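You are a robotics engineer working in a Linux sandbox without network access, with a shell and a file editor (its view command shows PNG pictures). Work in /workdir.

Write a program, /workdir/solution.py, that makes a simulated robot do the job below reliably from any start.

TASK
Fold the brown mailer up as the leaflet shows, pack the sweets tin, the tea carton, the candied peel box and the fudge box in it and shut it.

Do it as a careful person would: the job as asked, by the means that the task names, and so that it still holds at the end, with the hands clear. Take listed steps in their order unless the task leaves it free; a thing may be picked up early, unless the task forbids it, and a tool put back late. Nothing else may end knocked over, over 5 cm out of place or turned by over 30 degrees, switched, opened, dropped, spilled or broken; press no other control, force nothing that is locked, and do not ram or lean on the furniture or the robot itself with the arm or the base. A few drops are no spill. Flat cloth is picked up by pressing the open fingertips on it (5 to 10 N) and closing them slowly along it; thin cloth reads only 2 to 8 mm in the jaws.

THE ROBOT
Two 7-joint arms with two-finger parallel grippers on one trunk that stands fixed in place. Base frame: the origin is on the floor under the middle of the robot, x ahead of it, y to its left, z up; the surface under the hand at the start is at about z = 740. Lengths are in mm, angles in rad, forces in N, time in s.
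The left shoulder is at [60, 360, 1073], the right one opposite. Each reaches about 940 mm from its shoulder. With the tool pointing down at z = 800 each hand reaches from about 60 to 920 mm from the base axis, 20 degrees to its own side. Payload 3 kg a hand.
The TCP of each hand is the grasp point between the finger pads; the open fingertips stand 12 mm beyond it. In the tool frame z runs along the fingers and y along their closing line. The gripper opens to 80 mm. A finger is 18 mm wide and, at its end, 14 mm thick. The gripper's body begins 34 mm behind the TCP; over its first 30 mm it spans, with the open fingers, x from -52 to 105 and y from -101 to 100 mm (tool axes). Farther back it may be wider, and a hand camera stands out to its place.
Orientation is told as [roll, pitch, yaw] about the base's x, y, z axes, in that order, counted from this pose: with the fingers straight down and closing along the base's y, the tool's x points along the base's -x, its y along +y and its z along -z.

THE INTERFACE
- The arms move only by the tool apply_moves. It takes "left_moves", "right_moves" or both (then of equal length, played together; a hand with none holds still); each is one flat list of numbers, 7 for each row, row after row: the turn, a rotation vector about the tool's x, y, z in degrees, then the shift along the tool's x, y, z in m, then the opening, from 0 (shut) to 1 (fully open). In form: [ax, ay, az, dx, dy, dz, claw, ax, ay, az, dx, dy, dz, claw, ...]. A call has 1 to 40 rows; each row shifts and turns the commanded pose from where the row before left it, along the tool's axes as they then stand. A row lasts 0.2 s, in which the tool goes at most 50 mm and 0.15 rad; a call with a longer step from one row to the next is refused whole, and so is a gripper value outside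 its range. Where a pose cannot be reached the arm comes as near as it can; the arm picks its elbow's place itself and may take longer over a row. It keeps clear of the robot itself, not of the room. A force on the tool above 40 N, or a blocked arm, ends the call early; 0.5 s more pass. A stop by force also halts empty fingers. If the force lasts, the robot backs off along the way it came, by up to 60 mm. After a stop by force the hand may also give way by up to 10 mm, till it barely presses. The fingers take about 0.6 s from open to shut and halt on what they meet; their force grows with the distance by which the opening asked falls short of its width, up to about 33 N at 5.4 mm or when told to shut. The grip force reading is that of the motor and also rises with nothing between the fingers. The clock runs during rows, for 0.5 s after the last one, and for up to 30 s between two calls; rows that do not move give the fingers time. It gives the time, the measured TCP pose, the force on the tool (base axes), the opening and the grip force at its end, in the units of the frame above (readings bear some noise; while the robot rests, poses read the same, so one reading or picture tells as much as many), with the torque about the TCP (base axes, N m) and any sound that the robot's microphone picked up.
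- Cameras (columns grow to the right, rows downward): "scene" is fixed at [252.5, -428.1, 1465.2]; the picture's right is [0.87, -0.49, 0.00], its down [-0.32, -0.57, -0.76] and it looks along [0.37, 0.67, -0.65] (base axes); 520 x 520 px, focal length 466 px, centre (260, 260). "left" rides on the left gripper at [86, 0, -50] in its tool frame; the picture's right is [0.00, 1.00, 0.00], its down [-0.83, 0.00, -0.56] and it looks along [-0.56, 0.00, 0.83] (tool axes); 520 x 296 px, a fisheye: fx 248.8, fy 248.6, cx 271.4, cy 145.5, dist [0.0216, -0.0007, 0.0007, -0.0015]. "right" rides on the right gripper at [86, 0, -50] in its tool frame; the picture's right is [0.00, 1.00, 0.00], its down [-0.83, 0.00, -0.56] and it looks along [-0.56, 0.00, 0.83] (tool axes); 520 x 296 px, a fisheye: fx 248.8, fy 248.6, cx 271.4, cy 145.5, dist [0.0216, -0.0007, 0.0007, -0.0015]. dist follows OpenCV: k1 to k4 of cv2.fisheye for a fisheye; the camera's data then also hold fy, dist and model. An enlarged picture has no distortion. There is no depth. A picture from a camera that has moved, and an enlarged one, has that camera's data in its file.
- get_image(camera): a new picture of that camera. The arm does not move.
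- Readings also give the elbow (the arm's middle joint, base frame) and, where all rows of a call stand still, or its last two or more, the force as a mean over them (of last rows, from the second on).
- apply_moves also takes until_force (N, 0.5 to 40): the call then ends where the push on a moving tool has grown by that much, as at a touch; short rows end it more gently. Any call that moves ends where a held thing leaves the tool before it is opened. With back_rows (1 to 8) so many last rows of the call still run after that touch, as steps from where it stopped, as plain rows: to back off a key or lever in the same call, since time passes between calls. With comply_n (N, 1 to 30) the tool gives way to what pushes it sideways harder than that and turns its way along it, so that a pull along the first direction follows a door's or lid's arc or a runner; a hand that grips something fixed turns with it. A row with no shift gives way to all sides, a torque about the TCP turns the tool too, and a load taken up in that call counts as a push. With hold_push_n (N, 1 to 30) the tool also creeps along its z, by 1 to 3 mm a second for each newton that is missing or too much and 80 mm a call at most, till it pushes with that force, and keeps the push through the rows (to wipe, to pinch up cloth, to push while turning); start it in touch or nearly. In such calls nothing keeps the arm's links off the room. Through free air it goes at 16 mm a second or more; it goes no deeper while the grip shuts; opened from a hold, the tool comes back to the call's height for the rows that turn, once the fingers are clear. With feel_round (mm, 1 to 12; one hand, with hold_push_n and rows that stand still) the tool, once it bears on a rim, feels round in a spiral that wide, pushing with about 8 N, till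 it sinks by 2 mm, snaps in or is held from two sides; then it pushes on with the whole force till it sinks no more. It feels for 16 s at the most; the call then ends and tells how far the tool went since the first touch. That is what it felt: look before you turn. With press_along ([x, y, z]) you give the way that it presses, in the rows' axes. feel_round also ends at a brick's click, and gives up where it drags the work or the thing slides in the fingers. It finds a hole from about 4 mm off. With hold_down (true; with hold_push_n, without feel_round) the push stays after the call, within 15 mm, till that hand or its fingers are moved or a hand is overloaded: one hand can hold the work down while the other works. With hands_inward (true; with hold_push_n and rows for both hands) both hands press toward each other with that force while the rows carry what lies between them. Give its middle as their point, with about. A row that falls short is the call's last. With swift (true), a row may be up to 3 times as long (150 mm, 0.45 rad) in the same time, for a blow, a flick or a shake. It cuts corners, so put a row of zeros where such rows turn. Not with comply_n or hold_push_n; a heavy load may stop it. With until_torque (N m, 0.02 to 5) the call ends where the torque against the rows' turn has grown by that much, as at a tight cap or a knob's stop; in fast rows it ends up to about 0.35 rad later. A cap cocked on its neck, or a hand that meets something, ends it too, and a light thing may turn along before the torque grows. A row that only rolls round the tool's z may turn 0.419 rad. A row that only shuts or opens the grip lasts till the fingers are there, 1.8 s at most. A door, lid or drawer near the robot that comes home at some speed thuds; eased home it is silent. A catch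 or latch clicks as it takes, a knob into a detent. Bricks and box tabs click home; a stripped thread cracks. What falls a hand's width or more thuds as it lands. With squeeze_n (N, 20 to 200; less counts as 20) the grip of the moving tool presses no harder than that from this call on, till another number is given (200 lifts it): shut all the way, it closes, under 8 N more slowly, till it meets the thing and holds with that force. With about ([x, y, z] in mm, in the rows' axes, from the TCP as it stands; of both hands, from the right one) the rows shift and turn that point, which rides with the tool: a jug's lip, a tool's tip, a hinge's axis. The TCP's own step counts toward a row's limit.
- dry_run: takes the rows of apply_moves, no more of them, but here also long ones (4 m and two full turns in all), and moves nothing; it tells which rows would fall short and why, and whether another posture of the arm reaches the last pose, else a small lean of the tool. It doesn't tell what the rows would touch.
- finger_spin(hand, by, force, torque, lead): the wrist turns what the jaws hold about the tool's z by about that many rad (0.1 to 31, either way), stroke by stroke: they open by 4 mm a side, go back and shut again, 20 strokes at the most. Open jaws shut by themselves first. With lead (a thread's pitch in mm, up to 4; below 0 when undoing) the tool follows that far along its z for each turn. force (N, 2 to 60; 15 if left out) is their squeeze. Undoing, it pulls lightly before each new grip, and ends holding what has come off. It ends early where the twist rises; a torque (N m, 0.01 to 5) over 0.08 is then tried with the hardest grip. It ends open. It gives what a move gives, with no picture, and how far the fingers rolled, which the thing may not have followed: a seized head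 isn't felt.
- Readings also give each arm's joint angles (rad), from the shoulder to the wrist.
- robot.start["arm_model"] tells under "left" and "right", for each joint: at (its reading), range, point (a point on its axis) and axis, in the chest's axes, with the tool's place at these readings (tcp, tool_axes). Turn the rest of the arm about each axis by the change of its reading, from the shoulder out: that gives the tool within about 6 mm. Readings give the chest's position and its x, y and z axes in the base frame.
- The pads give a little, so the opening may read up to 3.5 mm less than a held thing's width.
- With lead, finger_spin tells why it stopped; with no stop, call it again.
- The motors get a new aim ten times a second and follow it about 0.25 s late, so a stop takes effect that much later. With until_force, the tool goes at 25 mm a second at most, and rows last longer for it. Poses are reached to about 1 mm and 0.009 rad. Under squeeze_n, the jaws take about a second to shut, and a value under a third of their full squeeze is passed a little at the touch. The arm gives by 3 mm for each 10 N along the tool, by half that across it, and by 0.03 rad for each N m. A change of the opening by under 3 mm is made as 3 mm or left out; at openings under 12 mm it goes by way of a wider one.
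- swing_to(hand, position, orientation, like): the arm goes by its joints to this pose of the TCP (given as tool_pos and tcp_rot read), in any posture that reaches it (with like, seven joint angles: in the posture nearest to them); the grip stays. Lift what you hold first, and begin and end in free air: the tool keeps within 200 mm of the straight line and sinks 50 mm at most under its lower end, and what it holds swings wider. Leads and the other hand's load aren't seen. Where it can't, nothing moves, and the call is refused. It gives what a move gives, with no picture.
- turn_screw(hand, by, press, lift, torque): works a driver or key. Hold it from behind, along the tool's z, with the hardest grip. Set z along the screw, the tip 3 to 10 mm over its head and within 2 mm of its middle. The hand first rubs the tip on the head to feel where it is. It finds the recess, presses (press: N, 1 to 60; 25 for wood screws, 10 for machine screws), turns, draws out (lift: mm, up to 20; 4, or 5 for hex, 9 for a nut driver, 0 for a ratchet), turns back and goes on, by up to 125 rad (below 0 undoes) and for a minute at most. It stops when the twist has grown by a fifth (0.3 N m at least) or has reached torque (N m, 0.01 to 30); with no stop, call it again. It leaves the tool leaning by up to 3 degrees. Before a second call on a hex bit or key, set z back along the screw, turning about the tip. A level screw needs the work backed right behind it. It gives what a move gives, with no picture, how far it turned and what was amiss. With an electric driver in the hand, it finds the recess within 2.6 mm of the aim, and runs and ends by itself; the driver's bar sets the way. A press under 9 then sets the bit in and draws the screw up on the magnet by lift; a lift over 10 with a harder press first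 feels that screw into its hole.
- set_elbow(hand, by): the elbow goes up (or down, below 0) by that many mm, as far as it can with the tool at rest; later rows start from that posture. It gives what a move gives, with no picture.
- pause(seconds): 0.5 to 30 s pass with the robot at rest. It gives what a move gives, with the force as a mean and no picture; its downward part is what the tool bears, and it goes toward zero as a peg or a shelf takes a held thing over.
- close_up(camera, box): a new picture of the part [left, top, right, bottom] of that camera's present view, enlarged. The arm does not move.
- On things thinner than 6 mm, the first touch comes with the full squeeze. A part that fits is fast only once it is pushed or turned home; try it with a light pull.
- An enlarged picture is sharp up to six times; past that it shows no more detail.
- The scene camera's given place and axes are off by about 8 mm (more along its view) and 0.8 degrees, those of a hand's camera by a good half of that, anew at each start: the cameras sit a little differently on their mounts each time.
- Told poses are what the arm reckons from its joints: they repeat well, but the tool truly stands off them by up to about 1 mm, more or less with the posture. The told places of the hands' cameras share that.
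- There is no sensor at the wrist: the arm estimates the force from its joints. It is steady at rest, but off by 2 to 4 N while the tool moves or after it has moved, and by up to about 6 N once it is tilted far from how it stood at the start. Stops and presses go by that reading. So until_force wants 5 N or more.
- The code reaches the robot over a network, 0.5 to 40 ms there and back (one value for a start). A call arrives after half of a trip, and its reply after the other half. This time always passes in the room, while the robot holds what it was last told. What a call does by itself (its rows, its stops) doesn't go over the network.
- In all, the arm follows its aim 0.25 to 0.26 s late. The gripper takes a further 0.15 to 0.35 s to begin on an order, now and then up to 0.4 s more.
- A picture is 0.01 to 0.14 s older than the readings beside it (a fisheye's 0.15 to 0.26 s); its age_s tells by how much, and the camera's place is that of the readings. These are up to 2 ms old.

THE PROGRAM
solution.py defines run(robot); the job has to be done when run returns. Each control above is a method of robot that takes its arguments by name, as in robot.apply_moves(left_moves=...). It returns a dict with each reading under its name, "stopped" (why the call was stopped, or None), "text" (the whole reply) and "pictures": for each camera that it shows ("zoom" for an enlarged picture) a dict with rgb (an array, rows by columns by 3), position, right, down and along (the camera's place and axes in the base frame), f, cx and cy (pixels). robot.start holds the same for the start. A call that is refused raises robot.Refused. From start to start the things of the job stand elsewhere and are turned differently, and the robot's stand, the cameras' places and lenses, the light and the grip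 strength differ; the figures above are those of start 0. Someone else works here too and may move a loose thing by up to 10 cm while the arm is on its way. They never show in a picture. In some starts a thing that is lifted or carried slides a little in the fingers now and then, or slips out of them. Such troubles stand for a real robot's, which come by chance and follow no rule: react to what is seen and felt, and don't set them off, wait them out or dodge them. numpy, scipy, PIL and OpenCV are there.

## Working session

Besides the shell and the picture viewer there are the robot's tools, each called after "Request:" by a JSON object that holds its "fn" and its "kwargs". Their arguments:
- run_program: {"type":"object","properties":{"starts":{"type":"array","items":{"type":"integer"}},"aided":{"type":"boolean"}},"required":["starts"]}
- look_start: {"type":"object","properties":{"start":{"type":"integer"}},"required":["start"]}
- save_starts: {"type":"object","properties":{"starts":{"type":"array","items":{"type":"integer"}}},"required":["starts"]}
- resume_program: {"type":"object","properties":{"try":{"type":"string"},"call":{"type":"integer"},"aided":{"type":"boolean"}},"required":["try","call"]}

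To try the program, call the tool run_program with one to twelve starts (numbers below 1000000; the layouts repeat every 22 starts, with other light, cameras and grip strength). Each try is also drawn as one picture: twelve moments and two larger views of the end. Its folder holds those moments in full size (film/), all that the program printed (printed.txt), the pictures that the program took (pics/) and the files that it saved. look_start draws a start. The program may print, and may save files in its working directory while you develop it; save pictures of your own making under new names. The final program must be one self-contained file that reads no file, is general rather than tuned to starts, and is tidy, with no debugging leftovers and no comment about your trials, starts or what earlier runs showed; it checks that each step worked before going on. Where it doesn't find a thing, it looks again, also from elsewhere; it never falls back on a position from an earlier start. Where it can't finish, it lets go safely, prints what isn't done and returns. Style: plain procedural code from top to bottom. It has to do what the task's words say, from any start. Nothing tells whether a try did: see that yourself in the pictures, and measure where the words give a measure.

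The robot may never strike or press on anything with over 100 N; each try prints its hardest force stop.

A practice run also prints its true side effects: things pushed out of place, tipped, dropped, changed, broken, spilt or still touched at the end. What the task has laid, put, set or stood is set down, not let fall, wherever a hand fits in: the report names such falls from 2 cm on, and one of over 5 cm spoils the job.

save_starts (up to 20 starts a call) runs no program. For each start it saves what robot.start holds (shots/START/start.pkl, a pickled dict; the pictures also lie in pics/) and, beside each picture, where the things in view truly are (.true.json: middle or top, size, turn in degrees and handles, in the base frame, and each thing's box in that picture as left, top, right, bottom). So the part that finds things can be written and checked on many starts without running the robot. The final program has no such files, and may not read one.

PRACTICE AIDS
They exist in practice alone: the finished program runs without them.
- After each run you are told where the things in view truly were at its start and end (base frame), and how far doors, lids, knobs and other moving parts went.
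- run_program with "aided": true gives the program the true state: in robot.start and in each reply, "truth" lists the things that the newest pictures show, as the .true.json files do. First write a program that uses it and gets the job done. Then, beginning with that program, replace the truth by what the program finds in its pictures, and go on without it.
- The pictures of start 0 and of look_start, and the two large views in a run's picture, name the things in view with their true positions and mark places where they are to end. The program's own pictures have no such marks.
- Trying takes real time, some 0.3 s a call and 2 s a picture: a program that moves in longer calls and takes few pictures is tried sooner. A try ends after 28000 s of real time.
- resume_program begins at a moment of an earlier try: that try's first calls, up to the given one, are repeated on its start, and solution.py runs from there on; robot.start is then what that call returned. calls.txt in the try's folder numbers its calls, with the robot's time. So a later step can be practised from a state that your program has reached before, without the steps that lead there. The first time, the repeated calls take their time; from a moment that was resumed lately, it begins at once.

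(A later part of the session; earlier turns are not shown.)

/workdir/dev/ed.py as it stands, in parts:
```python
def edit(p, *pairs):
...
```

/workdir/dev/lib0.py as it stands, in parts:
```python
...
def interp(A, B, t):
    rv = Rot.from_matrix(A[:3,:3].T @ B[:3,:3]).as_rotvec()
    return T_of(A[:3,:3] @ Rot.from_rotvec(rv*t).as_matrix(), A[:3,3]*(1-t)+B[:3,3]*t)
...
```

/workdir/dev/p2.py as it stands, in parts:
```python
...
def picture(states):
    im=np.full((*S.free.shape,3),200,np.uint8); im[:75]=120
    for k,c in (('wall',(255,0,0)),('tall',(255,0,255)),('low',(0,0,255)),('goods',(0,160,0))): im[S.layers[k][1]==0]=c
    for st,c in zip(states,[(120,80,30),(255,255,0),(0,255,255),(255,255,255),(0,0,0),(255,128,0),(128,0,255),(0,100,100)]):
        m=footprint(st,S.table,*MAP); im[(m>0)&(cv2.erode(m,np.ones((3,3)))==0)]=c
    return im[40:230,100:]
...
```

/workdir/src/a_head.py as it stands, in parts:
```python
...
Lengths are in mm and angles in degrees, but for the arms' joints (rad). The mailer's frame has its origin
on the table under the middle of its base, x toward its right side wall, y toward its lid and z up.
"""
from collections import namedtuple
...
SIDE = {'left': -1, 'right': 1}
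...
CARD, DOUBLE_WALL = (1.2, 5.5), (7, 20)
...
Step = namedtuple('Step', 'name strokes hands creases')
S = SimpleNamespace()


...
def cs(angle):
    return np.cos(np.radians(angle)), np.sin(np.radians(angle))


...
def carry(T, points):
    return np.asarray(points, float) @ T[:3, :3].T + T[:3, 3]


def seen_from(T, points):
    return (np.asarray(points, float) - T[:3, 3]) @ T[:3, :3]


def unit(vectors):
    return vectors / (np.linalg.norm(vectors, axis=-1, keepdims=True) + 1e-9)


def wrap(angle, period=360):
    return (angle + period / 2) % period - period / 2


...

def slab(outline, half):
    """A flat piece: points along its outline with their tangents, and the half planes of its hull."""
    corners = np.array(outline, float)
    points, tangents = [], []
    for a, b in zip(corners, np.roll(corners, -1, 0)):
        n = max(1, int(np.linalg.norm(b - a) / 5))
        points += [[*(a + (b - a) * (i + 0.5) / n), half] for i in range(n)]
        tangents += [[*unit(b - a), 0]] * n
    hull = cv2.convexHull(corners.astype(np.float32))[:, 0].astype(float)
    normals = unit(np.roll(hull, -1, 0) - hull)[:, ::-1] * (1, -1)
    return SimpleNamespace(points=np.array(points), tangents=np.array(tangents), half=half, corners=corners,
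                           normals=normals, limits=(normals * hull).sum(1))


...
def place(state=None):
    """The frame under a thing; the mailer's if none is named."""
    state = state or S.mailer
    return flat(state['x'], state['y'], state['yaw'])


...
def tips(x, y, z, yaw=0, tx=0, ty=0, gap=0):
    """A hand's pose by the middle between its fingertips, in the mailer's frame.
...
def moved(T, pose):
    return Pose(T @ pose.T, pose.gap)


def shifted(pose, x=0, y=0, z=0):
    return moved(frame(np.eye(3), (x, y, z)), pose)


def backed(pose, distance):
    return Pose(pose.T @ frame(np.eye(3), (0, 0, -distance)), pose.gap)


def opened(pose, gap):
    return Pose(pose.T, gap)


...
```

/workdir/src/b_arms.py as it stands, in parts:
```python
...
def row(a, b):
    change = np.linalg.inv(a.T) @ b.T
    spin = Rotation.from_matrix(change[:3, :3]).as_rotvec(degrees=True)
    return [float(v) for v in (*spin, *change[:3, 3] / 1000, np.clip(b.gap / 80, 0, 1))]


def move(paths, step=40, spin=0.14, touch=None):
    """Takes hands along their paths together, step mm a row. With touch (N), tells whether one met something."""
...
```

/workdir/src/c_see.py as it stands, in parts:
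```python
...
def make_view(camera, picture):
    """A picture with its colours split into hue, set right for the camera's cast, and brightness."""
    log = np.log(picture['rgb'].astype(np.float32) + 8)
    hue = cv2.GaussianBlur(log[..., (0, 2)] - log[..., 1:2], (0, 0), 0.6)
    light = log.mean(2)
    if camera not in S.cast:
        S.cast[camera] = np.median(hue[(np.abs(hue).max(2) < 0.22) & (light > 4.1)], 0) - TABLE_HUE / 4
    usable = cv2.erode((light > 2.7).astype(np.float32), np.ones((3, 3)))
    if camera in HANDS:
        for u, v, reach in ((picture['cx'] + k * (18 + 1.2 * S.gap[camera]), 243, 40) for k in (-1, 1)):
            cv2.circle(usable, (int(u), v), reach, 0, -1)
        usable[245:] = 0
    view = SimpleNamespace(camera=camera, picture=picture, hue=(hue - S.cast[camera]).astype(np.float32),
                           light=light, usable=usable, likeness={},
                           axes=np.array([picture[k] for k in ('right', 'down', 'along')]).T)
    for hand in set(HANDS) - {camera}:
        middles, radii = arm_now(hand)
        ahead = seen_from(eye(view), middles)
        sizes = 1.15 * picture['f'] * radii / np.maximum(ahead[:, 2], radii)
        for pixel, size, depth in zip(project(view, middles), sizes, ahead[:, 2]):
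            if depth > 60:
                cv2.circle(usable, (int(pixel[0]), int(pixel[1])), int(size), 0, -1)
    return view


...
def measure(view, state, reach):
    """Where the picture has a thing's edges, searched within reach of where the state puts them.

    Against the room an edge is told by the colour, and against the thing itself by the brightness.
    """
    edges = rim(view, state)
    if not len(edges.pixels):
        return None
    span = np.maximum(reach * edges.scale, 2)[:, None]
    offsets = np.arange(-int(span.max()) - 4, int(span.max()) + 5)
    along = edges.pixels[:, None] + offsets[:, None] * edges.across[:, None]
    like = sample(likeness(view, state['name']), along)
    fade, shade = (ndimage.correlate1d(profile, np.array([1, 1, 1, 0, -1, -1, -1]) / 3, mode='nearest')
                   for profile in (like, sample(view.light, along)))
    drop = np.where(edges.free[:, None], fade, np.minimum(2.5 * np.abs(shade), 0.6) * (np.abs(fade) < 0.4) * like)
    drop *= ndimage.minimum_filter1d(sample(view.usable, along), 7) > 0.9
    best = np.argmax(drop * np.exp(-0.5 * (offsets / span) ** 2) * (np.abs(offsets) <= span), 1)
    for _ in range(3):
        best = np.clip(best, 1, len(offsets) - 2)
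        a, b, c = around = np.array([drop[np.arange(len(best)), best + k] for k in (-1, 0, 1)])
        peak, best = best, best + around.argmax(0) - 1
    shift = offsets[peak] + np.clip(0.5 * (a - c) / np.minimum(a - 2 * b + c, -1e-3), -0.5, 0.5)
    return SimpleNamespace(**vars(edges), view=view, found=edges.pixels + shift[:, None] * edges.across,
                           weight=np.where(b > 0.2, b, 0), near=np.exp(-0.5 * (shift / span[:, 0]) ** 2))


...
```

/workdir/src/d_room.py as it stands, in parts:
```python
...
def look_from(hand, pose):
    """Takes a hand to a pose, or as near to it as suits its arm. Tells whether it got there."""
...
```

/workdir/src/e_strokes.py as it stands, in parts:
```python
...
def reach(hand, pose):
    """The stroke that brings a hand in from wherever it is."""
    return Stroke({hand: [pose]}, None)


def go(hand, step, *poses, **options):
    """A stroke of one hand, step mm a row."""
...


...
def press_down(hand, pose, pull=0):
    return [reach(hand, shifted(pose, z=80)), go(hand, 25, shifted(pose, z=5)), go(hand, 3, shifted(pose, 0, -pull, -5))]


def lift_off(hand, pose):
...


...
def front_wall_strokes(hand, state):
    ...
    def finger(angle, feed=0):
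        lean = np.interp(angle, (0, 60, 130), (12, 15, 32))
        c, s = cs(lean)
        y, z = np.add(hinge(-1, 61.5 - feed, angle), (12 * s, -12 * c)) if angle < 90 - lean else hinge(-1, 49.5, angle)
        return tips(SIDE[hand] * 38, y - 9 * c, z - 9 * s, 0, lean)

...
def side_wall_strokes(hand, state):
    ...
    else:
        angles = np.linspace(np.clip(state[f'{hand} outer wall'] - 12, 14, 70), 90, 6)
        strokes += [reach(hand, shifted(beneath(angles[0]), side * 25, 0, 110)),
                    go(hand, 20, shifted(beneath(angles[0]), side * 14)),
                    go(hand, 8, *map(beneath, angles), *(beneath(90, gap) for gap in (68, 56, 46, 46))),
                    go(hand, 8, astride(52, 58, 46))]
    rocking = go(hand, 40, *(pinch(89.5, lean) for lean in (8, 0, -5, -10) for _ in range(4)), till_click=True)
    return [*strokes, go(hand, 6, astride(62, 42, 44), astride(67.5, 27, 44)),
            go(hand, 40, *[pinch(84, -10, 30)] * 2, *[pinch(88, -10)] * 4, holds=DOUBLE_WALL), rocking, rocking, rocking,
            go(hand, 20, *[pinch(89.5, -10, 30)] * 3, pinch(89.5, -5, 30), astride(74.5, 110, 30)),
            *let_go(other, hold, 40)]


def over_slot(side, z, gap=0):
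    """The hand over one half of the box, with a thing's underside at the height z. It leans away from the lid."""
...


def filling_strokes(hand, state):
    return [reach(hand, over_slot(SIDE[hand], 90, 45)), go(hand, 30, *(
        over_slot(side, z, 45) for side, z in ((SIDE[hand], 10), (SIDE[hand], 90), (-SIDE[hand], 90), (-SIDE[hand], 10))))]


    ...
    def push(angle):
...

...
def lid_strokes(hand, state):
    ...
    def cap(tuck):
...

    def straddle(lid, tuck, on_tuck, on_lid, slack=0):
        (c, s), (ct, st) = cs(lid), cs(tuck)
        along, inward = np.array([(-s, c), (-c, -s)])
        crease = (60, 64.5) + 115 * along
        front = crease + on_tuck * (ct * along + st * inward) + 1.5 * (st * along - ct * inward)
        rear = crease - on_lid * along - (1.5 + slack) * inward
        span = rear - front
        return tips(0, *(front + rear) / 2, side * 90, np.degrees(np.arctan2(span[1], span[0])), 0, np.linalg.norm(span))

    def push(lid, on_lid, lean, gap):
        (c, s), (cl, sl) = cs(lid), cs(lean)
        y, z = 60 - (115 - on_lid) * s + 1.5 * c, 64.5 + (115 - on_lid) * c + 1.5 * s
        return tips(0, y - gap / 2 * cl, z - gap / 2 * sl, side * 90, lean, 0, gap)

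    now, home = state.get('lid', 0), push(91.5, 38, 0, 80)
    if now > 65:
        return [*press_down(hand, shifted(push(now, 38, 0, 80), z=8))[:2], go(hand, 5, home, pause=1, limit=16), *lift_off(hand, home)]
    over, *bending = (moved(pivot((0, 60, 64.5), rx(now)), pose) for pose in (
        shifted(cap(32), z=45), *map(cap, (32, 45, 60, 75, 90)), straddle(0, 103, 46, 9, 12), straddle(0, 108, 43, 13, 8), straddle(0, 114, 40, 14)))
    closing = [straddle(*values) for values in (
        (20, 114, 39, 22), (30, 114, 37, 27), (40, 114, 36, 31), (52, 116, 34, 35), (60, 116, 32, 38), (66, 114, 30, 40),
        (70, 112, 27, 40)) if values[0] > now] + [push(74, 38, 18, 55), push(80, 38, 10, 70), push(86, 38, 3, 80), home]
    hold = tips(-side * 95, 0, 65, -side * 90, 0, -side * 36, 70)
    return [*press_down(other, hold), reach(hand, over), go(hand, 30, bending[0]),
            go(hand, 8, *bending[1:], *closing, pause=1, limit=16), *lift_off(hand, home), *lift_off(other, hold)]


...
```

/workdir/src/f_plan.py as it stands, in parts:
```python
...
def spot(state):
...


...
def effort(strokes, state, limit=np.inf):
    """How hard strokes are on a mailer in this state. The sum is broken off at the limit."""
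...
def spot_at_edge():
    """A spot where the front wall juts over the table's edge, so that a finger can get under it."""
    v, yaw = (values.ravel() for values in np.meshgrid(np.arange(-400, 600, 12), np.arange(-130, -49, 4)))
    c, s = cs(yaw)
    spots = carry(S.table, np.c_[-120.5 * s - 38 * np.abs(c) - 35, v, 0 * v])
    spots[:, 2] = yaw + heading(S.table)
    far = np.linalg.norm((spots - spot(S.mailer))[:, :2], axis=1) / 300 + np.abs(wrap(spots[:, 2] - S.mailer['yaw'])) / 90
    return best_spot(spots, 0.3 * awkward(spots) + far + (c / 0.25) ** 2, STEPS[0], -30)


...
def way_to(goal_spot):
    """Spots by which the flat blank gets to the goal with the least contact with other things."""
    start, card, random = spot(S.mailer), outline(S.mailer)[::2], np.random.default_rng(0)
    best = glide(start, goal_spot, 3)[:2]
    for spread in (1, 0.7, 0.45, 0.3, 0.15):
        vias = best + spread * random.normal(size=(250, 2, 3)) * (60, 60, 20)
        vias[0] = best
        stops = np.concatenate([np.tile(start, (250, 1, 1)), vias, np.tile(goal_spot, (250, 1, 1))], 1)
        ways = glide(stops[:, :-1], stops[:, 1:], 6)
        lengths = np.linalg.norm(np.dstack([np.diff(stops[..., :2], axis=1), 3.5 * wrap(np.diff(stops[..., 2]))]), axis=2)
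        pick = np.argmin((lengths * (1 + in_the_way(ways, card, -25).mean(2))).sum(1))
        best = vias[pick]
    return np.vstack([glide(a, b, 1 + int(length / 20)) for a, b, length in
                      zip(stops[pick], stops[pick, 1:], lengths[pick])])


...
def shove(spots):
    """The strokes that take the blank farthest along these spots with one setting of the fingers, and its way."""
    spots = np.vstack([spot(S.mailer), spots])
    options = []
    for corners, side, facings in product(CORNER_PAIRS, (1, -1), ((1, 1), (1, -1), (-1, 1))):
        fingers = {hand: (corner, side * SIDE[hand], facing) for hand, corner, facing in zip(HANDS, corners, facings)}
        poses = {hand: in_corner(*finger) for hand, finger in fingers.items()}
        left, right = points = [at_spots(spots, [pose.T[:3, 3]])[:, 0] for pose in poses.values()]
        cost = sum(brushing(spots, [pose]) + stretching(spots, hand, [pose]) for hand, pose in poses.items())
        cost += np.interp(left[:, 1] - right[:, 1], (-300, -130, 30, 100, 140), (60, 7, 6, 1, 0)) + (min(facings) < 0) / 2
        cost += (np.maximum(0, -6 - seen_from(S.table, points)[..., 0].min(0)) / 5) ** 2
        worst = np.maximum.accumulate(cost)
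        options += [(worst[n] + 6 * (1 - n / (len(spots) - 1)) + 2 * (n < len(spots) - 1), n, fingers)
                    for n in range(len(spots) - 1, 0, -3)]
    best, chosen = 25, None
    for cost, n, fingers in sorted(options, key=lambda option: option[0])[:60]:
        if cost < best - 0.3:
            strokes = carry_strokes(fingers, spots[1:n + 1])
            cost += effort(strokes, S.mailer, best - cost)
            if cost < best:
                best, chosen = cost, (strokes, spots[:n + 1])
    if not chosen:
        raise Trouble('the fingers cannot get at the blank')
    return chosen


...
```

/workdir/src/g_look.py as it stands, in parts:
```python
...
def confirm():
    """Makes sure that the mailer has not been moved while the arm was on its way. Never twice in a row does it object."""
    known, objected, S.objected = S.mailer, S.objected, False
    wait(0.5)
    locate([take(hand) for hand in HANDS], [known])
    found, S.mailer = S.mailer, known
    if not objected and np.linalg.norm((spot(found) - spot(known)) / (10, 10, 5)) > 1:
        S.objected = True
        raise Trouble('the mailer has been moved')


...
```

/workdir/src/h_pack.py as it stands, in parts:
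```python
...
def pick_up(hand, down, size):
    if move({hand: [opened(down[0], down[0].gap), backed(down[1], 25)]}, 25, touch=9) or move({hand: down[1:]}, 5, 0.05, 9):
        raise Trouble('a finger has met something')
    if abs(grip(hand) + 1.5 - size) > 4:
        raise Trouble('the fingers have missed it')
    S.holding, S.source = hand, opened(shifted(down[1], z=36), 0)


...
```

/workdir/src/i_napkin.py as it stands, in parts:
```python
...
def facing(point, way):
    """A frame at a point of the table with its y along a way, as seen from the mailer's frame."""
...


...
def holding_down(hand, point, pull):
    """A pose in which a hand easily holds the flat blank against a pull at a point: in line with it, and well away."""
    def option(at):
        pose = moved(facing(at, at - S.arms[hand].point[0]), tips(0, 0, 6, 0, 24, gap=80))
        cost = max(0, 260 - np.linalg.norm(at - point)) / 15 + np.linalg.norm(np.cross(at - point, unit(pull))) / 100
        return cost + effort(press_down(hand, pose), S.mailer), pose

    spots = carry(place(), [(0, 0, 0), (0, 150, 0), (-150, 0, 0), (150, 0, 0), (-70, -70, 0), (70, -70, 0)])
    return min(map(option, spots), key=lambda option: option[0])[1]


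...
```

```bash
cd /workdir && python3 - <<'E'
import sys,re; sys.path.insert(0,'dev')
from ed import edit
edit('src/i_napkin.py',("""    def option(at):
        pose = moved(facing(at, at - S.arms[hand].point[0]), tips(0, 0, 6, 0, 24, gap=80))
        cost = max(0, 260 - np.linalg.norm(at - point)) / 15 + np.linalg.norm(np.cross(at - point, unit(pull))) / 100
        return cost + effort(press_down(hand, pose), S.mailer), pose

    spots = carry(place(), [(0, 0, 0), (0, 150, 0), (-150, 0, 0), (150, 0, 0), (-70, -70, 0), (70, -70, 0)])
    return min(map(option, spots), key=lambda option: option[0])[1]
""","""    options = []
    places = carry(place(), [(0, 0, 0), (0, 150, 0), (-150, 0, 0), (150, 0, 0), (-70, -70, 0), (70, -70, 0)])
    for at, (z, lean) in product(places, ((6, 24), (2.5, 0))):
        pose = moved(facing(at, at - S.arms[hand].point[0]), tips(0, 0, z, 0, lean, gap=80))
        cost = max(0, 260 - np.linalg.norm(at - point)) / 15 + np.linalg.norm(np.cross(at - point, unit(pull))) / 100
        options.append((cost + effort(press_down(hand, pose), S.mailer), pose))
    return min(options, key=lambda option: option[0])[1]
"""))
s=open('src/i_napkin.py').read().replace('facing(','frame_along(')
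s=s.replace("""        if not look_from(hand, moved(frame_along(S.napkin, S.napkin - S.arms[hand].point[0]), tips(0, -90, 240, gap=80))):
""","""        above = moved(frame_along(S.napkin, S.napkin - S.arms[hand].point[0]), tips(0, -90, 240, gap=80))
        if not look_from(hand, above):
""")
open('src/i_napkin.py','w').write(s)
s=open('src/c_see.py').read()
s=s.replace("""for u, v, reach in ((picture['cx'] + k * (18 + 1.2 * S.gap[camera]), 243, 40) for k in (-1, 1)):
            cv2.circle(usable, (int(u), v), reach, 0, -1)""","""for side in (-1, 1):
            cv2.circle(usable, (int(picture['cx'] + side * (18 + 1.2 * S.gap[camera])), 243), 40, 0, -1)""")
s=s.replace("searched within reach of where","searched within a margin round where")
s=re.sub(r'\breach\b','margin',s); s=re.sub(r'\breaches\b','margins',s)
open('src/c_see.py','w').write(s)
edit('src/a_head.py',("def slab(outline, half):","def slab(polygon, half):"),("corners = np.array(outline, float)","corners = np.array(polygon, float)"))
edit('src/e_strokes.py',
("""    return [reach(hand, shifted(pose, z=80)), go(hand, 25, shifted(pose, z=5)), go(hand, 3, shifted(pose, 0, -pull, -5))]""",
"""    return [reach(hand, shifted(pose, z=80)), go(hand, 25, shifted(pose, z=5)),
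            go(hand, 3, shifted(pose, 0, -pull, -5))]"""),
("""        c, s = cs(lean)
        return tips(side * (x + (14 + gap / 2) * c - low * s), -8, z - (14 + gap / 2) * s - low * c, 0, 0, side * lean, gap)""",
"""        (c, s), out = cs(lean), 14 + gap / 2
        return tips(side * (x + out * c - low * s), -8, z - out * s - low * c, 0, 0, side * lean, gap)"""),
("""holds=DOUBLE_WALL), rocking, rocking, rocking,""","""holds=DOUBLE_WALL), *[rocking] * 3,"""),
("""    return [reach(hand, over_slot(SIDE[hand], 90, 45)), go(hand, 30, *(
        over_slot(side, z, 45) for side, z in ((SIDE[hand], 10), (SIDE[hand], 90), (-SIDE[hand], 90), (-SIDE[hand], 10))))]""",
"""    \"\"\"How a hand moves in the box, by which to judge where the box should stand for packing.\"\"\"
    path = [over_slot(half * SIDE[hand], z, 45) for half, z in ((1, 90), (1, 10), (1, 90), (-1, 90), (-1, 10))]
    return [reach(hand, path[0]), go(hand, 30, *path[1:])]"""),
("""        span = rear - front
        return tips(0, *(front + rear) / 2, side * 90, np.degrees(np.arctan2(span[1], span[0])), 0, np.linalg.norm(span))""",
"""        y, z = rear - front
        return tips(0, *(front + rear) / 2, side * 90, np.degrees(np.arctan2(z, y)), 0, np.hypot(y, z))"""),
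("""        return [*press_down(hand, shifted(push(now, 38, 0, 80), z=8))[:2], go(hand, 5, home, pause=1, limit=16), *lift_off(hand, home)]""",
"""        return [*press_down(hand, shifted(push(now, 38, 0, 80), z=8))[:2], go(hand, 5, home, pause=1, limit=16),
                *lift_off(hand, home)]"""),
("""        shifted(cap(32), z=45), *map(cap, (32, 45, 60, 75, 90)), straddle(0, 103, 46, 9, 12), straddle(0, 108, 43, 13, 8), straddle(0, 114, 40, 14)))
    closing = [straddle(*values) for values in (
        (20, 114, 39, 22), (30, 114, 37, 27), (40, 114, 36, 31), (52, 116, 34, 35), (60, 116, 32, 38), (66, 114, 30, 40),
        (70, 112, 27, 40)) if values[0] > now] + [push(74, 38, 18, 55), push(80, 38, 10, 70), push(86, 38, 3, 80), home]
""","""        shifted(cap(32), z=45), *map(cap, (32, 45, 60, 75, 90)),
        straddle(0, 103, 46, 9, 12), straddle(0, 108, 43, 13, 8), straddle(0, 114, 40, 14)))
    closing = [straddle(*values) for values in (
        (20, 114, 39, 22), (30, 114, 37, 27), (40, 114, 36, 31), (52, 116, 34, 35), (60, 116, 32, 38),
        (66, 114, 30, 40), (70, 112, 27, 40)) if values[0] > now]
    closing += [push(74, 38, 18, 55), push(80, 38, 10, 70), push(86, 38, 3, 80), home]
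"""))
edit('src/f_plan.py',
("""    far = np.linalg.norm((spots - spot(S.mailer))[:, :2], axis=1) / 300 + np.abs(wrap(spots[:, 2] - S.mailer['yaw'])) / 90
""","""    change = spots - spot(S.mailer)
    far = np.linalg.norm(change[:, :2], axis=1) / 300 + np.abs(wrap(change[:, 2])) / 90
"""),
("""        lengths = np.linalg.norm(np.dstack([np.diff(stops[..., :2], axis=1), 3.5 * wrap(np.diff(stops[..., 2]))]), axis=2)
""","""        change = np.diff(stops, axis=1)
        lengths = np.linalg.norm(np.dstack([change[..., :2], 3.5 * wrap(change[..., 2])]), axis=2)
"""),
("""        cost += np.interp(left[:, 1] - right[:, 1], (-300, -130, 30, 100, 140), (60, 7, 6, 1, 0)) + (min(facings) < 0) / 2
        cost += (np.maximum(0, -6 - seen_from(S.table, points)[..., 0].min(0)) / 5) ** 2
""","""        cost += np.interp(left[:, 1] - right[:, 1], (-300, -130, 30, 100, 140), (60, 7, 6, 1, 0))
        cost += (np.maximum(0, -6 - seen_from(S.table, points)[..., 0].min(0)) / 5) ** 2 + (min(facings) < 0) / 2
"""))
edit('src/g_look.py',("Makes sure that the mailer has not been moved while the arm was on its way. Never twice in a row does it object.","Makes sure that the mailer was not moved while the arm was on its way. It never objects twice in a row."))
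edit('src/h_pack.py',("""    if move({hand: [opened(down[0], down[0].gap), backed(down[1], 25)]}, 25, touch=9) or move({hand: down[1:]}, 5, 0.05, 9):""",
"""    if move({hand: [down[0], backed(down[1], 25)]}, 25, touch=9) or move({hand: down[1:]}, 5, 0.05, 9):"""))
edit('src/a_head.py',("""on the table under the middle of its base, x toward its right side wall, y toward its lid and z up.
\"\"\"""","""on the table under the middle of its base, x toward its right side wall, y toward its lid and z up.

A model of the creased blank is fitted to the pictures before and after each step. Each step is a list of strokes
in the mailer's frame; where the arms cannot do them easily, the mailer is first slid to a better spot.
\"\"\""""),("S = SimpleNamespace()\n","# What is known of the robot, the table, the mailer and the goods while the job runs.\nS = SimpleNamespace()\n"))
E
./mk.sh; awk 'length>120{print FILENAME":"FNR": "$0}' src/*.py; diff <(cat src_111/c_see.py) src/c_see.py; (time python3 dev/fake.py 0) 2>&1 | tail -30
```

```text
0a1,2
> 
> 
12,13c14,15
<         for u, v, reach in ((picture['cx'] + k * (18 + 1.2 * S.gap[camera]), 243, 40) for k in (-1, 1)):
<             cv2.circle(usable, (int(u), v), reach, 0, -1)
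---
>         for side in (-1, 1):
>             cv2.circle(usable, (int(picture['cx'] + side * (18 + 1.2 * S.gap[camera])), 243), 40, 0, -1)
121,122c123,124
< def measure(view, state, reach):
<     """Where the picture has a thing's edges, searched within reach of where the state puts them.
---
> def measure(view, state, margin):
>     """Where the picture has a thing's edges, searched within a margin round where the state puts them.
129c131
<     span = np.maximum(reach * edges.scale, 2)[:, None]
---
>     span = np.maximum(margin * edges.scale, 2)[:, None]
147c149
< def support(views, state, reach=2.5):
---
> def support(views, state, margin=2.5):
149c151
<     marks = [mark for mark in (measure(view, state, reach) for view in views) if mark]
---
>     marks = [mark for mark in (measure(view, state, margin) for view in views) if mark]
165c167
< def fit(views, state, spread, reaches=(12, 6, 3, 2), cameras=()):
---
> def fit(views, state, spread, margins=(12, 6, 3, 2), cameras=()):
181c183
<     for reach in reaches:
---
>     for margin in margins:
183c185
<         marks = [mark for mark in (measure(view, now, reach) for view in views) if mark]
---
>         marks = [mark for mark in (measure(view, now, margin) for view in views) if mark]
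190c192
<             trust = weight / (1 + (error / np.maximum(0.7, reach * scale / 3)) ** 2) / 9
---
>             trust = weight / (1 + (error / np.maximum(0.7, margin * scale / 3)) ** 2) / 9
241,242d242
< 
< 
START 0 0:[407, 96, -90]arms=11; 1:arms=26; 2:; 3:[507, 96, -106]; 4:arms=24; 5:; 6:; 7: put fud l put tea l put swe l put can lwall=13; 8:wall=20; 9:; 10:; 11:arms=15 wall=24; calls 325 clock 603 cpu 31

real	0m34.604s
user	0m34.183s
sys	0m0.624s
```

Request:
{"fn": "run_program", "kwargs": {"starts": [20,21,44,46]}}

```text
start 20: the program ran to its end; ended at 779 s after 452 calls; force stops 0; side effects: none; picture: runs/113_start20/film.png
truly, at the start (base frame, mm): brown mailer middle [541.0, 125.0, 741.0], turned -95.0 degrees; sweets tin middle [545.0, 439.0, 750.0], turned 40.0 degrees; brown mailer inside top [545.0, 125.0, 743.0], turned -95.0 degrees; tea carton middle [693.0, 305.0, 750.0], turned -16.0 degrees; candied peel box middle [640.0, 445.0, 749.0], turned 109.0 degrees; fudge box middle [785.0, 461.0, 750.0], turned 84.0 degrees; brown mailer right outer wall middle [531.0, 0.0, 741.0], turned to -0.0 degrees (shut 90.0, open 0.0); brown mailer right wall top middle [528.0, -34.0, 741.0], turned to 0.0 degrees (shut 90.0, open 0.0); brown mailer right front ear middle [443.0, 16.0, 741.0], turned to -0.0 degrees (shut 90.0, open 0.0); brown mailer right inner wall middle [526.0, -69.0, 741.0], turned to 0.0 degrees (shut 90.0, open 0.0); brown mailer right back ear middle [621.0, 2.0, 741.0], turned to 0.0 degrees (shut 90.0, open 0.0); brown mailer front wall middle [451.0, 132.0, 741.0], turned to 0.0 degrees (shut 90.0, open 0.0); brown mailer back wall middle [632.0, 118.0, 741.0], turned to -0.0 degrees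 (shut 90.0, open 0.0); brown mailer left inner wall middle [557.0, 318.0, 741.0], turned to 0.0 degrees (shut 90.0, open 0.0); brown mailer left front ear middle [462.0, 248.0, 741.0], turned to -0.0 degrees (shut 90.0, open 0.0); brown mailer left wall top middle [554.0, 284.0, 741.0], turned to 0.0 degrees (shut 90.0, open 0.0)
truly, at the end (base frame, mm): holder side middle [475.0, -235.0, 766.0], turned -90.0 degrees; brown mailer right wall top middle [513.0, -133.0, 805.0], turned to 79.1 degrees (shut 90.0, open 0.0); holder side middle [521.0, -235.0, 766.0], turned -90.0 degrees; brown mailer left wall top middle [529.0, 47.0, 805.0], turned to 78.7 degrees (shut 90.0, open 0.0); holder side middle [567.0, -235.0, 766.0], turned -90.0 degrees; brown mailer right outer wall middle [513.0, -136.0, 773.0], turned to 89.7 degrees (shut 90.0, open 0.0); brown mailer left outer wall middle [529.0, 50.0, 773.0], turned to 89.7 degrees (shut 90.0, open 0.0); brown mailer right inner wall middle [513.0, -129.0, 775.0], turned to 100.1 degrees (shut 90.0, open 0.0); brown mailer left lid wing middle [528.0, 37.0, 780.0], turned to 95.7 degrees (shut 90.0, open 0.0); brown mailer left inner wall middle [528.0, 43.0, 775.0], turned to 100.5 degrees (shut 90.0, open 0.0); brown mailer lid middle [521.0, -43.0, 804.0], turned to 89.8 degrees (shut 90.0, open 0.0); brown mailer front wall middle [462.0, -38.0, 773.0], turned to 89.2 degrees (shut 90.0, open 0.0); brown mailer back wall middle [579.0, -48.0, 773.0], turned to 91.2 degrees (shut 90.0, open 0.0); napkin holder middle [603.0, -470.0, 747.0], turned -90.0 degrees; napkin middle [772.0, -208.0, 757.0], its own corners [[785.0, -227.0, 740.0], [813.0, -304.0, 768.0], [667.0, -308.0, 741.0], [689.0, -131.0, 741.0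]], 32% lying open; lemon peg middle [780.0, -450.0, 774.0], turned -90.0 degrees
truly, parts that move: brown mailer right outer wall turns from 90 (shut) to 0 (open) degrees: -0 at the start, -0.1 to 90.4 on the way, 89.7 at the end; brown mailer right wall top turns from 90 (shut) to 0 (open) degrees: 0 at the start, -0.3 to 98.1 on the way, 79.1 at the end; brown mailer right front ear turns from 90 (shut) to 0 (open) degrees: -0 at the start, -30.2 to 142 on the way, 89.5 at the end; brown mailer right inner wall turns from 90 (shut) to 0 (open) degrees: 0 at the start, -0.1 to 107.1 on the way, 100.1 at the end; brown mailer right back ear turns from 90 (shut) to 0 (open) degrees: 0 at the start, -5.3 to 130.8 on the way, 89.5 at the end; brown mailer front wall turns from 90 (shut) to 0 (open) degrees: 0 at the start, 0 to 147.6 on the way, 89.2 at the end; brown mailer back wall turns from 90 (shut) to 0 (open) degrees: -0 at the start, -0 to 138.1 on the way, 91.2 at the end; brown mailer left inner wall turns from 90 (shut) to 0 (open) degrees: 0 at the start, 0 to 110.1 on the way, 100.5 at the end
While packing the sweets tin: the fingers have missed it.
While packing the sweets tin: it does not lie as it did.
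The mailer is folded, packed and shut.

start 21: the program ran to its end; ended at 844 s after 493 calls; force stops 1, the hardest at 40 N; side effects: nh side0 tipped; nh side1 tipped; nh side1 was pushed out of place; nh side0 was pushed out of place; picture: runs/113_start21/film.png
truly, at the start (base frame, mm): brown mailer middle [469.0, 118.0, 741.0], turned -55.0 degrees; sweets tin middle [497.0, 505.0, 750.0], turned 80.0 degrees; brown mailer inside top [473.0, 120.0, 743.0], turned -55.0 degrees; tea carton middle [447.0, 372.0, 750.0], turned 81.0 degrees; candied peel box middle [736.0, 391.0, 749.0], turned 64.0 degrees; fudge box middle [651.0, 468.0, 750.0], turned -80.0 degrees; brown mailer front wall middle [396.0, 66.0, 741.0], turned to 0.0 degrees (shut 90.0, open 0.0); brown mailer right front ear middle [463.0, -28.0, 741.0], turned to -0.0 degrees (shut 90.0, open 0.0); brown mailer left front ear middle [330.0, 162.0, 741.0], turned to -0.0 degrees (shut 90.0, open 0.0); brown mailer right outer wall middle [541.0, 16.0, 741.0], turned to -0.0 degrees (shut 90.0, open 0.0); brown mailer left outer wall middle [397.0, 220.0, 741.0], turned to -0.0 degrees (shut 90.0, open 0.0); brown mailer right wall top middle [561.0, -13.0, 741.0], turned to 0.0 degrees (shut 90.0, open 0.0); brown mailer back wall middle [543.0, 170.0, 741.0], turned to -0.0 degrees (shut 90.0, open 0.0); brown mailer left wall top middle [377.0, 249.0, 741.0], turned to 0.0 degrees (shut 90.0, open 0.0); brown mailer right inner wall middle [581.0, -41.0, 741.0], turned to 0.0 degrees (shut 90.0, open 0.0); brown mailer right back ear middle [609.0, 74.0, 741.0], turned to 0.0 degrees (shut 90.0, open 0.0)
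truly, at the end (base frame, mm): brown mailer middle [529.0, 121.0, 741.0], turned -109.0 degrees; brown mailer left wall top middle [558.0, 206.0, 805.0], turned to 80.0 degrees (shut 90.0, open 0.0); brown mailer right wall top middle [501.0, 35.0, 805.0], turned to 80.1 degrees (shut 90.0, open 0.0); holder side middle [455.0, -186.0, 766.0], turned -81.0 degrees; brown mailer left outer wall middle [559.0, 210.0, 773.0], turned to 89.6 degrees (shut 90.0, open 0.0); brown mailer right outer wall middle [500.0, 32.0, 773.0], turned to 89.6 degrees (shut 90.0, open 0.0); brown mailer left inner wall middle [557.0, 203.0, 775.0], turned to 99.3 degrees (shut 90.0, open 0.0); brown mailer right inner wall middle [502.0, 39.0, 775.0], turned to 99.2 degrees (shut 90.0, open 0.0); brown mailer right lid wing middle [505.0, 46.0, 780.0], turned to 97.6 degrees (shut 90.0, open 0.0); holder side middle [408.0, -182.0, 747.0], turned -89.0 degrees; holder side middle [353.0, -185.0, 747.0], turned -89.0 degrees; brown mailer lid middle [530.0, 121.0, 803.0], turned to 90.5 degrees (shut 90.0, open 0.0); brown mailer front wall middle [473.0, 140.0, 773.0], turned to 89.2 degrees (shut 90.0, open 0.0); brown mailer back wall middle [585.0, 102.0, 773.0], turned to 91.2 degrees (shut 90.0, open 0.0); napkin middle [672.0, -158.0, 757.0], its own corners [[685.0, -176.0, 740.0], [713.0, -253.0, 768.0], [567.0, -258.0, 741.0], [589.0, -80.0, 741.0]], 32% lying open; leaflet middle [914.0, 221.0, 873.0], turned -96.0 degrees
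truly, parts that move: brown mailer front wall turns from 90 (shut) to 0 (open) degrees: 0 at the start, -0.1 to 148.9 on the way, 89.2 at the end; brown mailer right front ear turns from 90 (shut) to 0 (open) degrees: -0 at the start, -35.9 to 141.5 on the way, 89.5 at the end; brown mailer left front ear turns from 90 (shut) to 0 (open) degrees: -0 at the start, -35.9 to 148.1 on the way, 89.5 at the end; brown mailer right outer wall turns from 90 (shut) to 0 (open) degrees: -0 at the start, -0.6 to 90.4 on the way, 89.6 at the end; brown mailer left outer wall turns from 90 (shut) to 0 (open) degrees: -0 at the start, -0 to 90.4 on the way, 89.6 at the end; brown mailer right wall top turns from 90 (shut) to 0 (open) degrees: 0 at the start, -0.4 to 98.2 on the way, 80.1 at the end; brown mailer back wall turns from 90 (shut) to 0 (open) degrees: -0 at the start, -0 to 138.2 on the way, 91.2 at the end; brown mailer left wall top turns from 90 (shut) to 0 (open) degrees: 0 at the start, -0.3 to 98.2 on the way, 80 at the end
While raising the front wall: stopped in row 7 (left hand): the force on the tool passed its limit at 40 N (the readings are from after the stop).
While packing the tea carton: it does not lie as it did.
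While packing the candied peel box: stopped in row 14 (left hand): the held thing left the tool.
The mailer is folded, packed and shut.

start 44: the program ran to its end; ended at 817 s after 480 calls; force stops 0; side effects: none; picture: runs/113_start44/film.png
truly, at the start (base frame, mm): brown mailer middle [474.0, 84.0, 741.0], turned -110.0 degrees; sweets tin middle [402.0, 426.0, 750.0], turned -148.0 degrees; brown mailer inside top [478.0, 83.0, 743.0], turned -110.0 degrees; tea carton middle [516.0, 421.0, 750.0], turned -43.0 degrees; candied peel box middle [775.0, 338.0, 749.0], turned -84.0 degrees; fudge box middle [625.0, 376.0, 750.0], turned 46.0 degrees; brown mailer lid middle [643.0, 22.0, 741.0], turned to -0.0 degrees (shut 90.0, open 0.0); brown mailer back wall middle [559.0, 53.0, 741.0], turned to -0.0 degrees (shut 90.0, open 0.0); brown mailer tuck flap middle [722.0, -8.0, 741.0], turned to -0.0 degrees (shut 90.0, open 0.0); brown mailer left lid wing middle [680.0, 120.0, 741.0], turned to 0.0 degrees (shut 90.0, open 0.0); brown mailer right lid wing middle [606.0, -77.0, 741.0], turned to 0.0 degrees (shut 90.0, open 0.0); brown mailer left front ear middle [431.0, 224.0, 741.0], turned to -0.0 degrees (shut 90.0, open 0.0); brown mailer left back ear middle [598.0, 162.0, 741.0], turned to 0.0 degrees (shut 90.0, open 0.0); brown mailer right back ear middle [517.0, -56.0, 741.0], turned to 0.0 degrees (shut 90.0, open 0.0); brown mailer left inner wall middle [542.0, 266.0, 741.0], turned to 0.0 degrees (shut 90.0, open 0.0); brown mailer left wall top middle [530.0, 234.0, 741.0], turned to 0.0 degrees (shut 90.0, open 0.0)
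truly, at the end (base frame, mm): brown mailer middle [505.0, 94.0, 741.0], turned -104.0 degrees; brown mailer right wall top middle [482.0, 7.0, 805.0], turned to 78.3 degrees (shut 90.0, open 0.0); brown mailer left wall top middle [527.0, 182.0, 805.0], turned to 77.3 degrees (shut 90.0, open 0.0); holder side middle [421.0, -235.0, 766.0], turned -90.0 degrees; holder side middle [375.0, -235.0, 766.0], turned -90.0 degrees; brown mailer right outer wall middle [482.0, 4.0, 773.0], turned to 89.7 degrees (shut 90.0, open 0.0); brown mailer left outer wall middle [527.0, 185.0, 773.0], turned to 89.7 degrees (shut 90.0, open 0.0); brown mailer right inner wall middle [483.0, 11.0, 775.0], turned to 100.9 degrees (shut 90.0, open 0.0); brown mailer left inner wall middle [526.0, 178.0, 775.0], turned to 101.9 degrees (shut 90.0, open 0.0); brown mailer left lid wing middle [524.0, 171.0, 780.0], turned to 96.8 degrees (shut 90.0, open 0.0); holder side middle [467.0, -235.0, 766.0], turned -90.0 degrees; brown mailer lid middle [505.0, 94.0, 803.0], turned to 90.3 degrees (shut 90.0, open 0.0); brown mailer front wall middle [447.0, 109.0, 773.0], turned to 89.2 degrees (shut 90.0, open 0.0); brown mailer back wall middle [561.0, 80.0, 773.0], turned to 91.2 degrees (shut 90.0, open 0.0); napkin middle [672.0, -208.0, 757.0], its own corners [[685.0, -227.0, 740.0], [713.0, -304.0, 768.0], [567.0, -308.0, 741.0], [589.0, -131.0, 741.0]], 32% lying open; napkin holder middle [503.0, -470.0, 747.0], turned -90.0 degrees
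truly, parts that move: brown mailer lid turns from 90 (shut) to 0 (open) degrees: -0 at the start, -2.1 to 90.3 on the way, 90.3 at the end; brown mailer back wall turns from 90 (shut) to 0 (open) degrees: -0 at the start, -0 to 138.2 on the way, 91.2 at the end; brown mailer tuck flap turns from 90 (shut) to 0 (open) degrees: -0 at the start, -0.8 to 89.4 on the way, 89.4 at the end; brown mailer left lid wing turns from 90 (shut) to 0 (open) degrees: 0 at the start, 0 to 165.9 on the way, 96.8 at the end; brown mailer right lid wing turns from 90 (shut) to 0 (open) degrees: 0 at the start, 0 to 167.4 on the way, 97.6 at the end; brown mailer left front ear turns from 90 (shut) to 0 (open) degrees: -0 at the start, -31.6 to 142.3 on the way, 89.5 at the end; brown mailer left back ear turns from 90 (shut) to 0 (open) degrees: 0 at the start, -5.3 to 133.9 on the way, 89.5 at the end; brown mailer right back ear turns from 90 (shut) to 0 (open) degrees: 0 at the start, -5.3 to 131.7 on the way, 89.5 at the end
While packing the sweets tin: stopped in row 5 (left hand): the held thing left the tool.
The mailer is folded, packed and shut.

start 46: the program ran to its end; ended at 882 s after 537 calls; force stops 0; side effects: none; picture: runs/113_start46/film.png
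truly, at the start (base frame, mm): brown mailer middle [563.0, 153.0, 741.0], turned -95.0 degrees; sweets tin middle [544.0, 437.0, 750.0], turned -1.0 degrees; brown mailer inside top [567.0, 153.0, 743.0], turned -95.0 degrees; tea carton middle [644.0, 496.0, 750.0], turned 43.0 degrees; candied peel box middle [753.0, 469.0, 749.0], turned 83.0 degrees; fudge box middle [745.0, 365.0, 750.0], turned 179.0 degrees; brown mailer right front ear middle [464.0, 46.0, 741.0], turned to -0.0 degrees (shut 90.0, open 0.0); brown mailer front wall middle [474.0, 161.0, 741.0], turned to 0.0 degrees (shut 90.0, open 0.0); brown mailer right outer wall middle [552.0, 29.0, 741.0], turned to -0.0 degrees (shut 90.0, open 0.0); brown mailer right wall top middle [549.0, -6.0, 741.0], turned to 0.0 degrees (shut 90.0, open 0.0); brown mailer right inner wall middle [546.0, -40.0, 741.0], turned to 0.0 degrees (shut 90.0, open 0.0); holder side middle [475.0, -185.0, 766.0], turned -90.0 degrees; holder side middle [521.0, -185.0, 766.0], turned -90.0 degrees; brown mailer right back ear middle [642.0, 30.0, 741.0], turned to 0.0 degrees (shut 90.0, open 0.0); holder side middle [567.0, -185.0, 766.0], turned -90.0 degrees; brown mailer left front ear middle [485.0, 277.0, 741.0], turned to -0.0 degrees (shut 90.0, open 0.0)
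truly, at the end (base frame, mm): holder side middle [475.0, -189.0, 766.0], turned -90.0 degrees; holder side middle [521.0, -185.0, 766.0], turned -90.0 degrees; brown mailer right wall top middle [510.0, -83.0, 805.0], turned to 79.7 degrees (shut 90.0, open 0.0); brown mailer left wall top middle [509.0, 97.0, 805.0], turned to 79.2 degrees (shut 90.0, open 0.0); holder side middle [567.0, -185.0, 766.0], turned -90.0 degrees; brown mailer right outer wall middle [510.0, -87.0, 773.0], turned to 89.6 degrees (shut 90.0, open 0.0); brown mailer right lid wing middle [510.0, -74.0, 780.0], turned to 93.7 degrees (shut 90.0, open 0.0); brown mailer left outer wall middle [509.0, 100.0, 773.0], turned to 89.7 degrees (shut 90.0, open 0.0); brown mailer right inner wall middle [510.0, -79.0, 775.0], turned to 99.5 degrees (shut 90.0, open 0.0); brown mailer left inner wall middle [509.0, 93.0, 775.0], turned to 100.1 degrees (shut 90.0, open 0.0); brown mailer lid middle [510.0, 7.0, 803.0], turned to 90.2 degrees (shut 90.0, open 0.0); brown mailer front wall middle [450.0, 7.0, 773.0], turned to 89.2 degrees (shut 90.0, open 0.0); brown mailer back wall middle [568.0, 7.0, 773.0], turned to 91.2 degrees (shut 90.0, open 0.0); napkin holder middle [603.0, -420.0, 747.0], turned -90.0 degrees; napkin middle [772.0, -158.0, 757.0], its own corners [[785.0, -177.0, 740.0], [813.0, -254.0, 768.0], [667.0, -258.0, 741.0], [689.0, -81.0, 741.0]], 32% lying open; lemon peg middle [780.0, -400.0, 774.0], turned -90.0 degrees
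truly, parts that move: brown mailer right front ear turns from 90 (shut) to 0 (open) degrees: -0 at the start, -27.9 to 141.8 on the way, 89.5 at the end; brown mailer front wall turns from 90 (shut) to 0 (open) degrees: 0 at the start, 0 to 147.1 on the way, 89.2 at the end; brown mailer right outer wall turns from 90 (shut) to 0 (open) degrees: -0 at the start, -0.3 to 90.4 on the way, 89.6 at the end; brown mailer right wall top turns from 90 (shut) to 0 (open) degrees: 0 at the start, -0.4 to 98.2 on the way, 79.7 at the end; brown mailer right inner wall turns from 90 (shut) to 0 (open) degrees: 0 at the start, -0.1 to 110.9 on the way, 99.5 at the end; brown mailer right back ear turns from 90 (shut) to 0 (open) degrees: 0 at the start, -5.1 to 130.6 on the way, 89.5 at the end; brown mailer left front ear turns from 90 (shut) to 0 (open) degrees: -0 at the start, -27.9 to 142.2 on the way, 89.5 at the end; brown mailer left outer wall turns from 90 (shut) to 0 (open) degrees: -0 at the start, -0 to 90.4 on the way, 89.7 at the end
While raising the front wall: the right hand has no clear way to its next place.
While rolling the right side wall over: the right fingers stand 5.7 mm apart.
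The mailer is folded, packed and shut.
```

View /workdir/runs/113_start21/film.png

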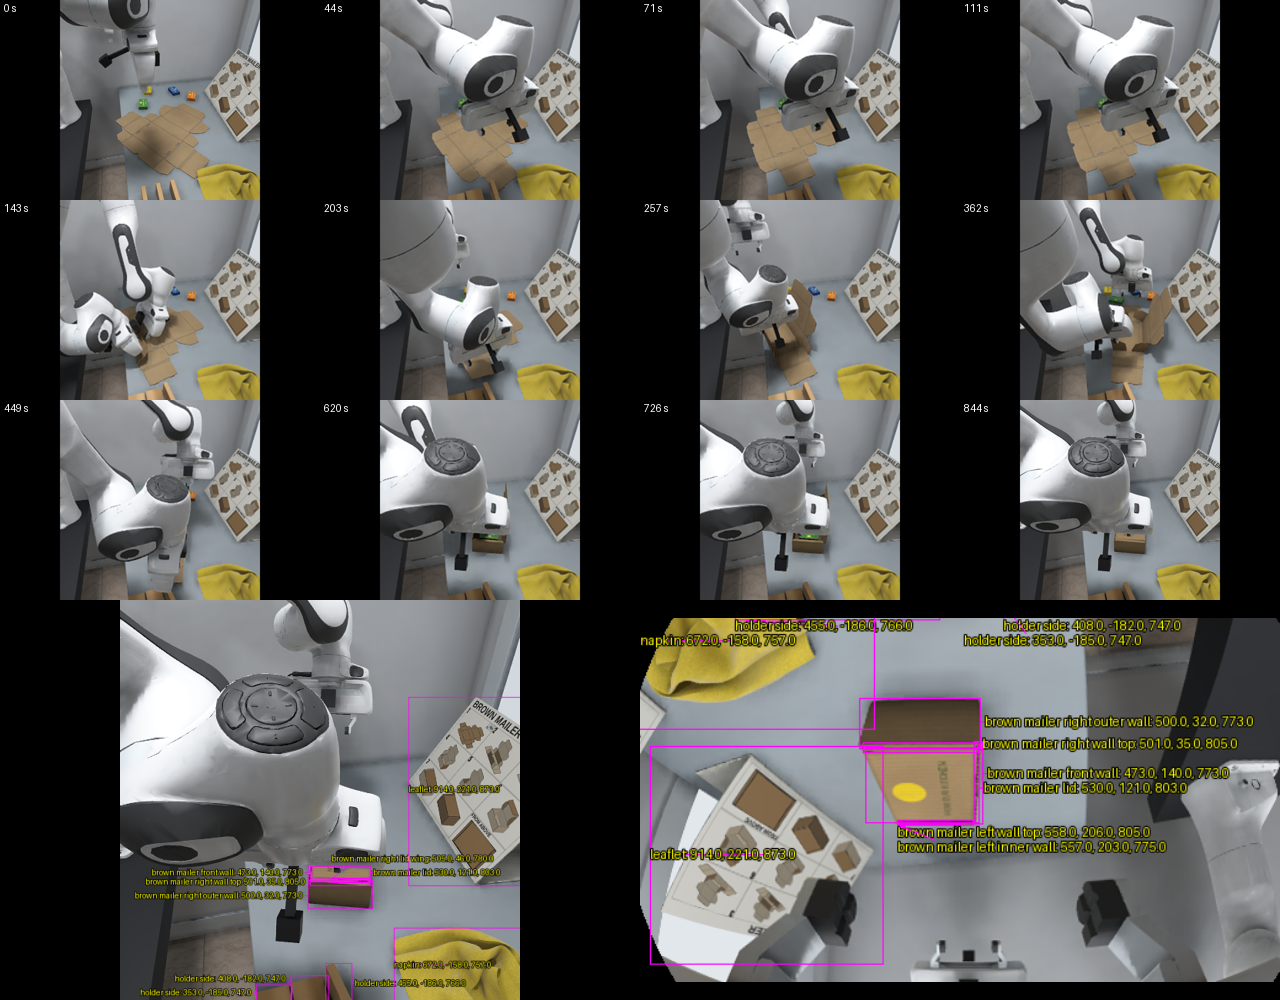

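```bash
cd /workdir && ls runs/113_start21/pics | head -70 | tr '\n' ' '; head -130 runs/113_start21/calls.txt | cut -c1-110 | grep -v get_image
```

```text
000_left.json 000_left.png 000_right.json 000_right.png 000_scene.json 000_scene.png 004_left.json 004_left.png 005_right.json 005_right.png 010_left.json 010_left.png 011_right.json 011_right.png 012_zoom.json 012_zoom.png 020_left.json 020_left.png 021_right.json 021_right.png 036_left.json 036_left.png 037_right.json 037_right.png 038_zoom.json 038_zoom.png 046_left.json 046_left.png 047_right.json 047_right.png 062_left.json 062_left.png 063_right.json 063_right.png 064_zoom.json 064_zoom.png 068_left.json 068_left.png 069_right.json 069_right.png 088_left.json 088_left.png 089_right.json 089_right.png 090_zoom.json 090_zoom.png 094_left.json 094_left.png 095_right.json 095_right.png 119_left.json 119_left.png 120_right.json 120_right.png 121_zoom.json 121_zoom.png 125_left.json 125_left.png 126_right.json 126_right.png 144_left.json 144_left.png 145_right.json 145_right.png 146_zoom.json 146_zoom.png 150_left.json 150_left.png 151_right.json 151_right.png 1 2.0 s swing_to
2 3.6 s swing_to
3 4.6 s pause
6 8.1 s swing_to
7 11.2 s swing_to
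8 12.2 s pause
11 12.3 s close_up
12 19.4 s swing_to
13 21.1 s apply_moves
14 22.8 s swing_to
15 24.5 s apply_moves
16 25.5 s pause
19 27.1 s apply_moves
20 28.8 s apply_moves
21 30.8 s apply_moves
22 34.1 s apply_moves
23 35.2 s apply_moves
24 36.3 s apply_moves
25 38.6 s swing_to
26 41.1 s apply_moves
27 44.0 s swing_to
28 46.0 s apply_moves
29 47.0 s pause
32 47.1 s close_up
33 52.9 s swing_to
34 54.8 s apply_moves
35 56.1 s swing_to
36 58.0 s apply_moves
37 59.0 s pause
40 60.6 s apply_moves
41 62.3 s apply_moves
42 64.2 s apply_moves
43 67.0 s apply_moves
44 68.1 s apply_moves
45 69.1 s apply_moves
46 70.8 s swing_to
47 72.3 s apply_moves
48 75.4 s swing_to
49 76.9 s apply_moves
50 78.0 s pause
53 78.1 s close_up
54 82.3 s swing_to
55 83.4 s pause
58 84.7 s apply_moves
59 86.0 s apply_moves
60 90.7 s swing_to
61 93.3 s apply_moves
62 94.4 s apply_moves
63 95.9 s apply_moves
64 97.7 s apply_moves
65 99.1 s apply_moves
66 100.4 s apply_moves
67 103.0 s swing_to
68 105.7 s swing_to
69 107.5 s apply_moves
70 110.6 s swing_to
71 111.6 s pause
74 111.8 s close_up
75 117.9 s swing_to
76 118.9 s pause
79 120.3 s apply_moves
80 121.6 s apply_moves
81 126.4 s swing_to
82 128.9 s apply_moves
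83 130.0 s apply_moves
84 131.6 s apply_moves
85 134.9 s apply_moves
86 136.6 s apply_moves
87 141.8 s apply_moves
88 142.9 s apply_moves
89 147.4 s pause
90 149.9 s apply_moves
91 151.0 s apply_moves
92 152.2 s apply_moves
93 156.6 s swing_to
94 158.1 s apply_moves
95 160.9 s swing_to
96 162.0 s pause
99 162.1 s close_up
100 169.8 s swing_to
101 170.8 s pause
104 172.2 s apply_moves
105 173.5 s apply_moves
106 175.3 s swing_to
107 176.7 s apply_moves
108 177.8 s apply_moves
109 179.5 s apply_moves
110 182.5 s apply_moves
111 186.0 s pause
112 188.7 s apply_moves
113 191.1 s apply_moves
114 192.2 s apply_moves
115 194.1 s swing_to
116 195.4 s apply_moves
117 198.2 s swing_to
118 199.2 s pause
121 199.3 s close_up
122 203.1 s swing_to
123 204.1 s pause
126 205.4 s apply_moves
127 206.8 s apply_moves
128 211.6 s swing_to
129 213.3 s apply_moves
130 214.8 s apply_moves
```

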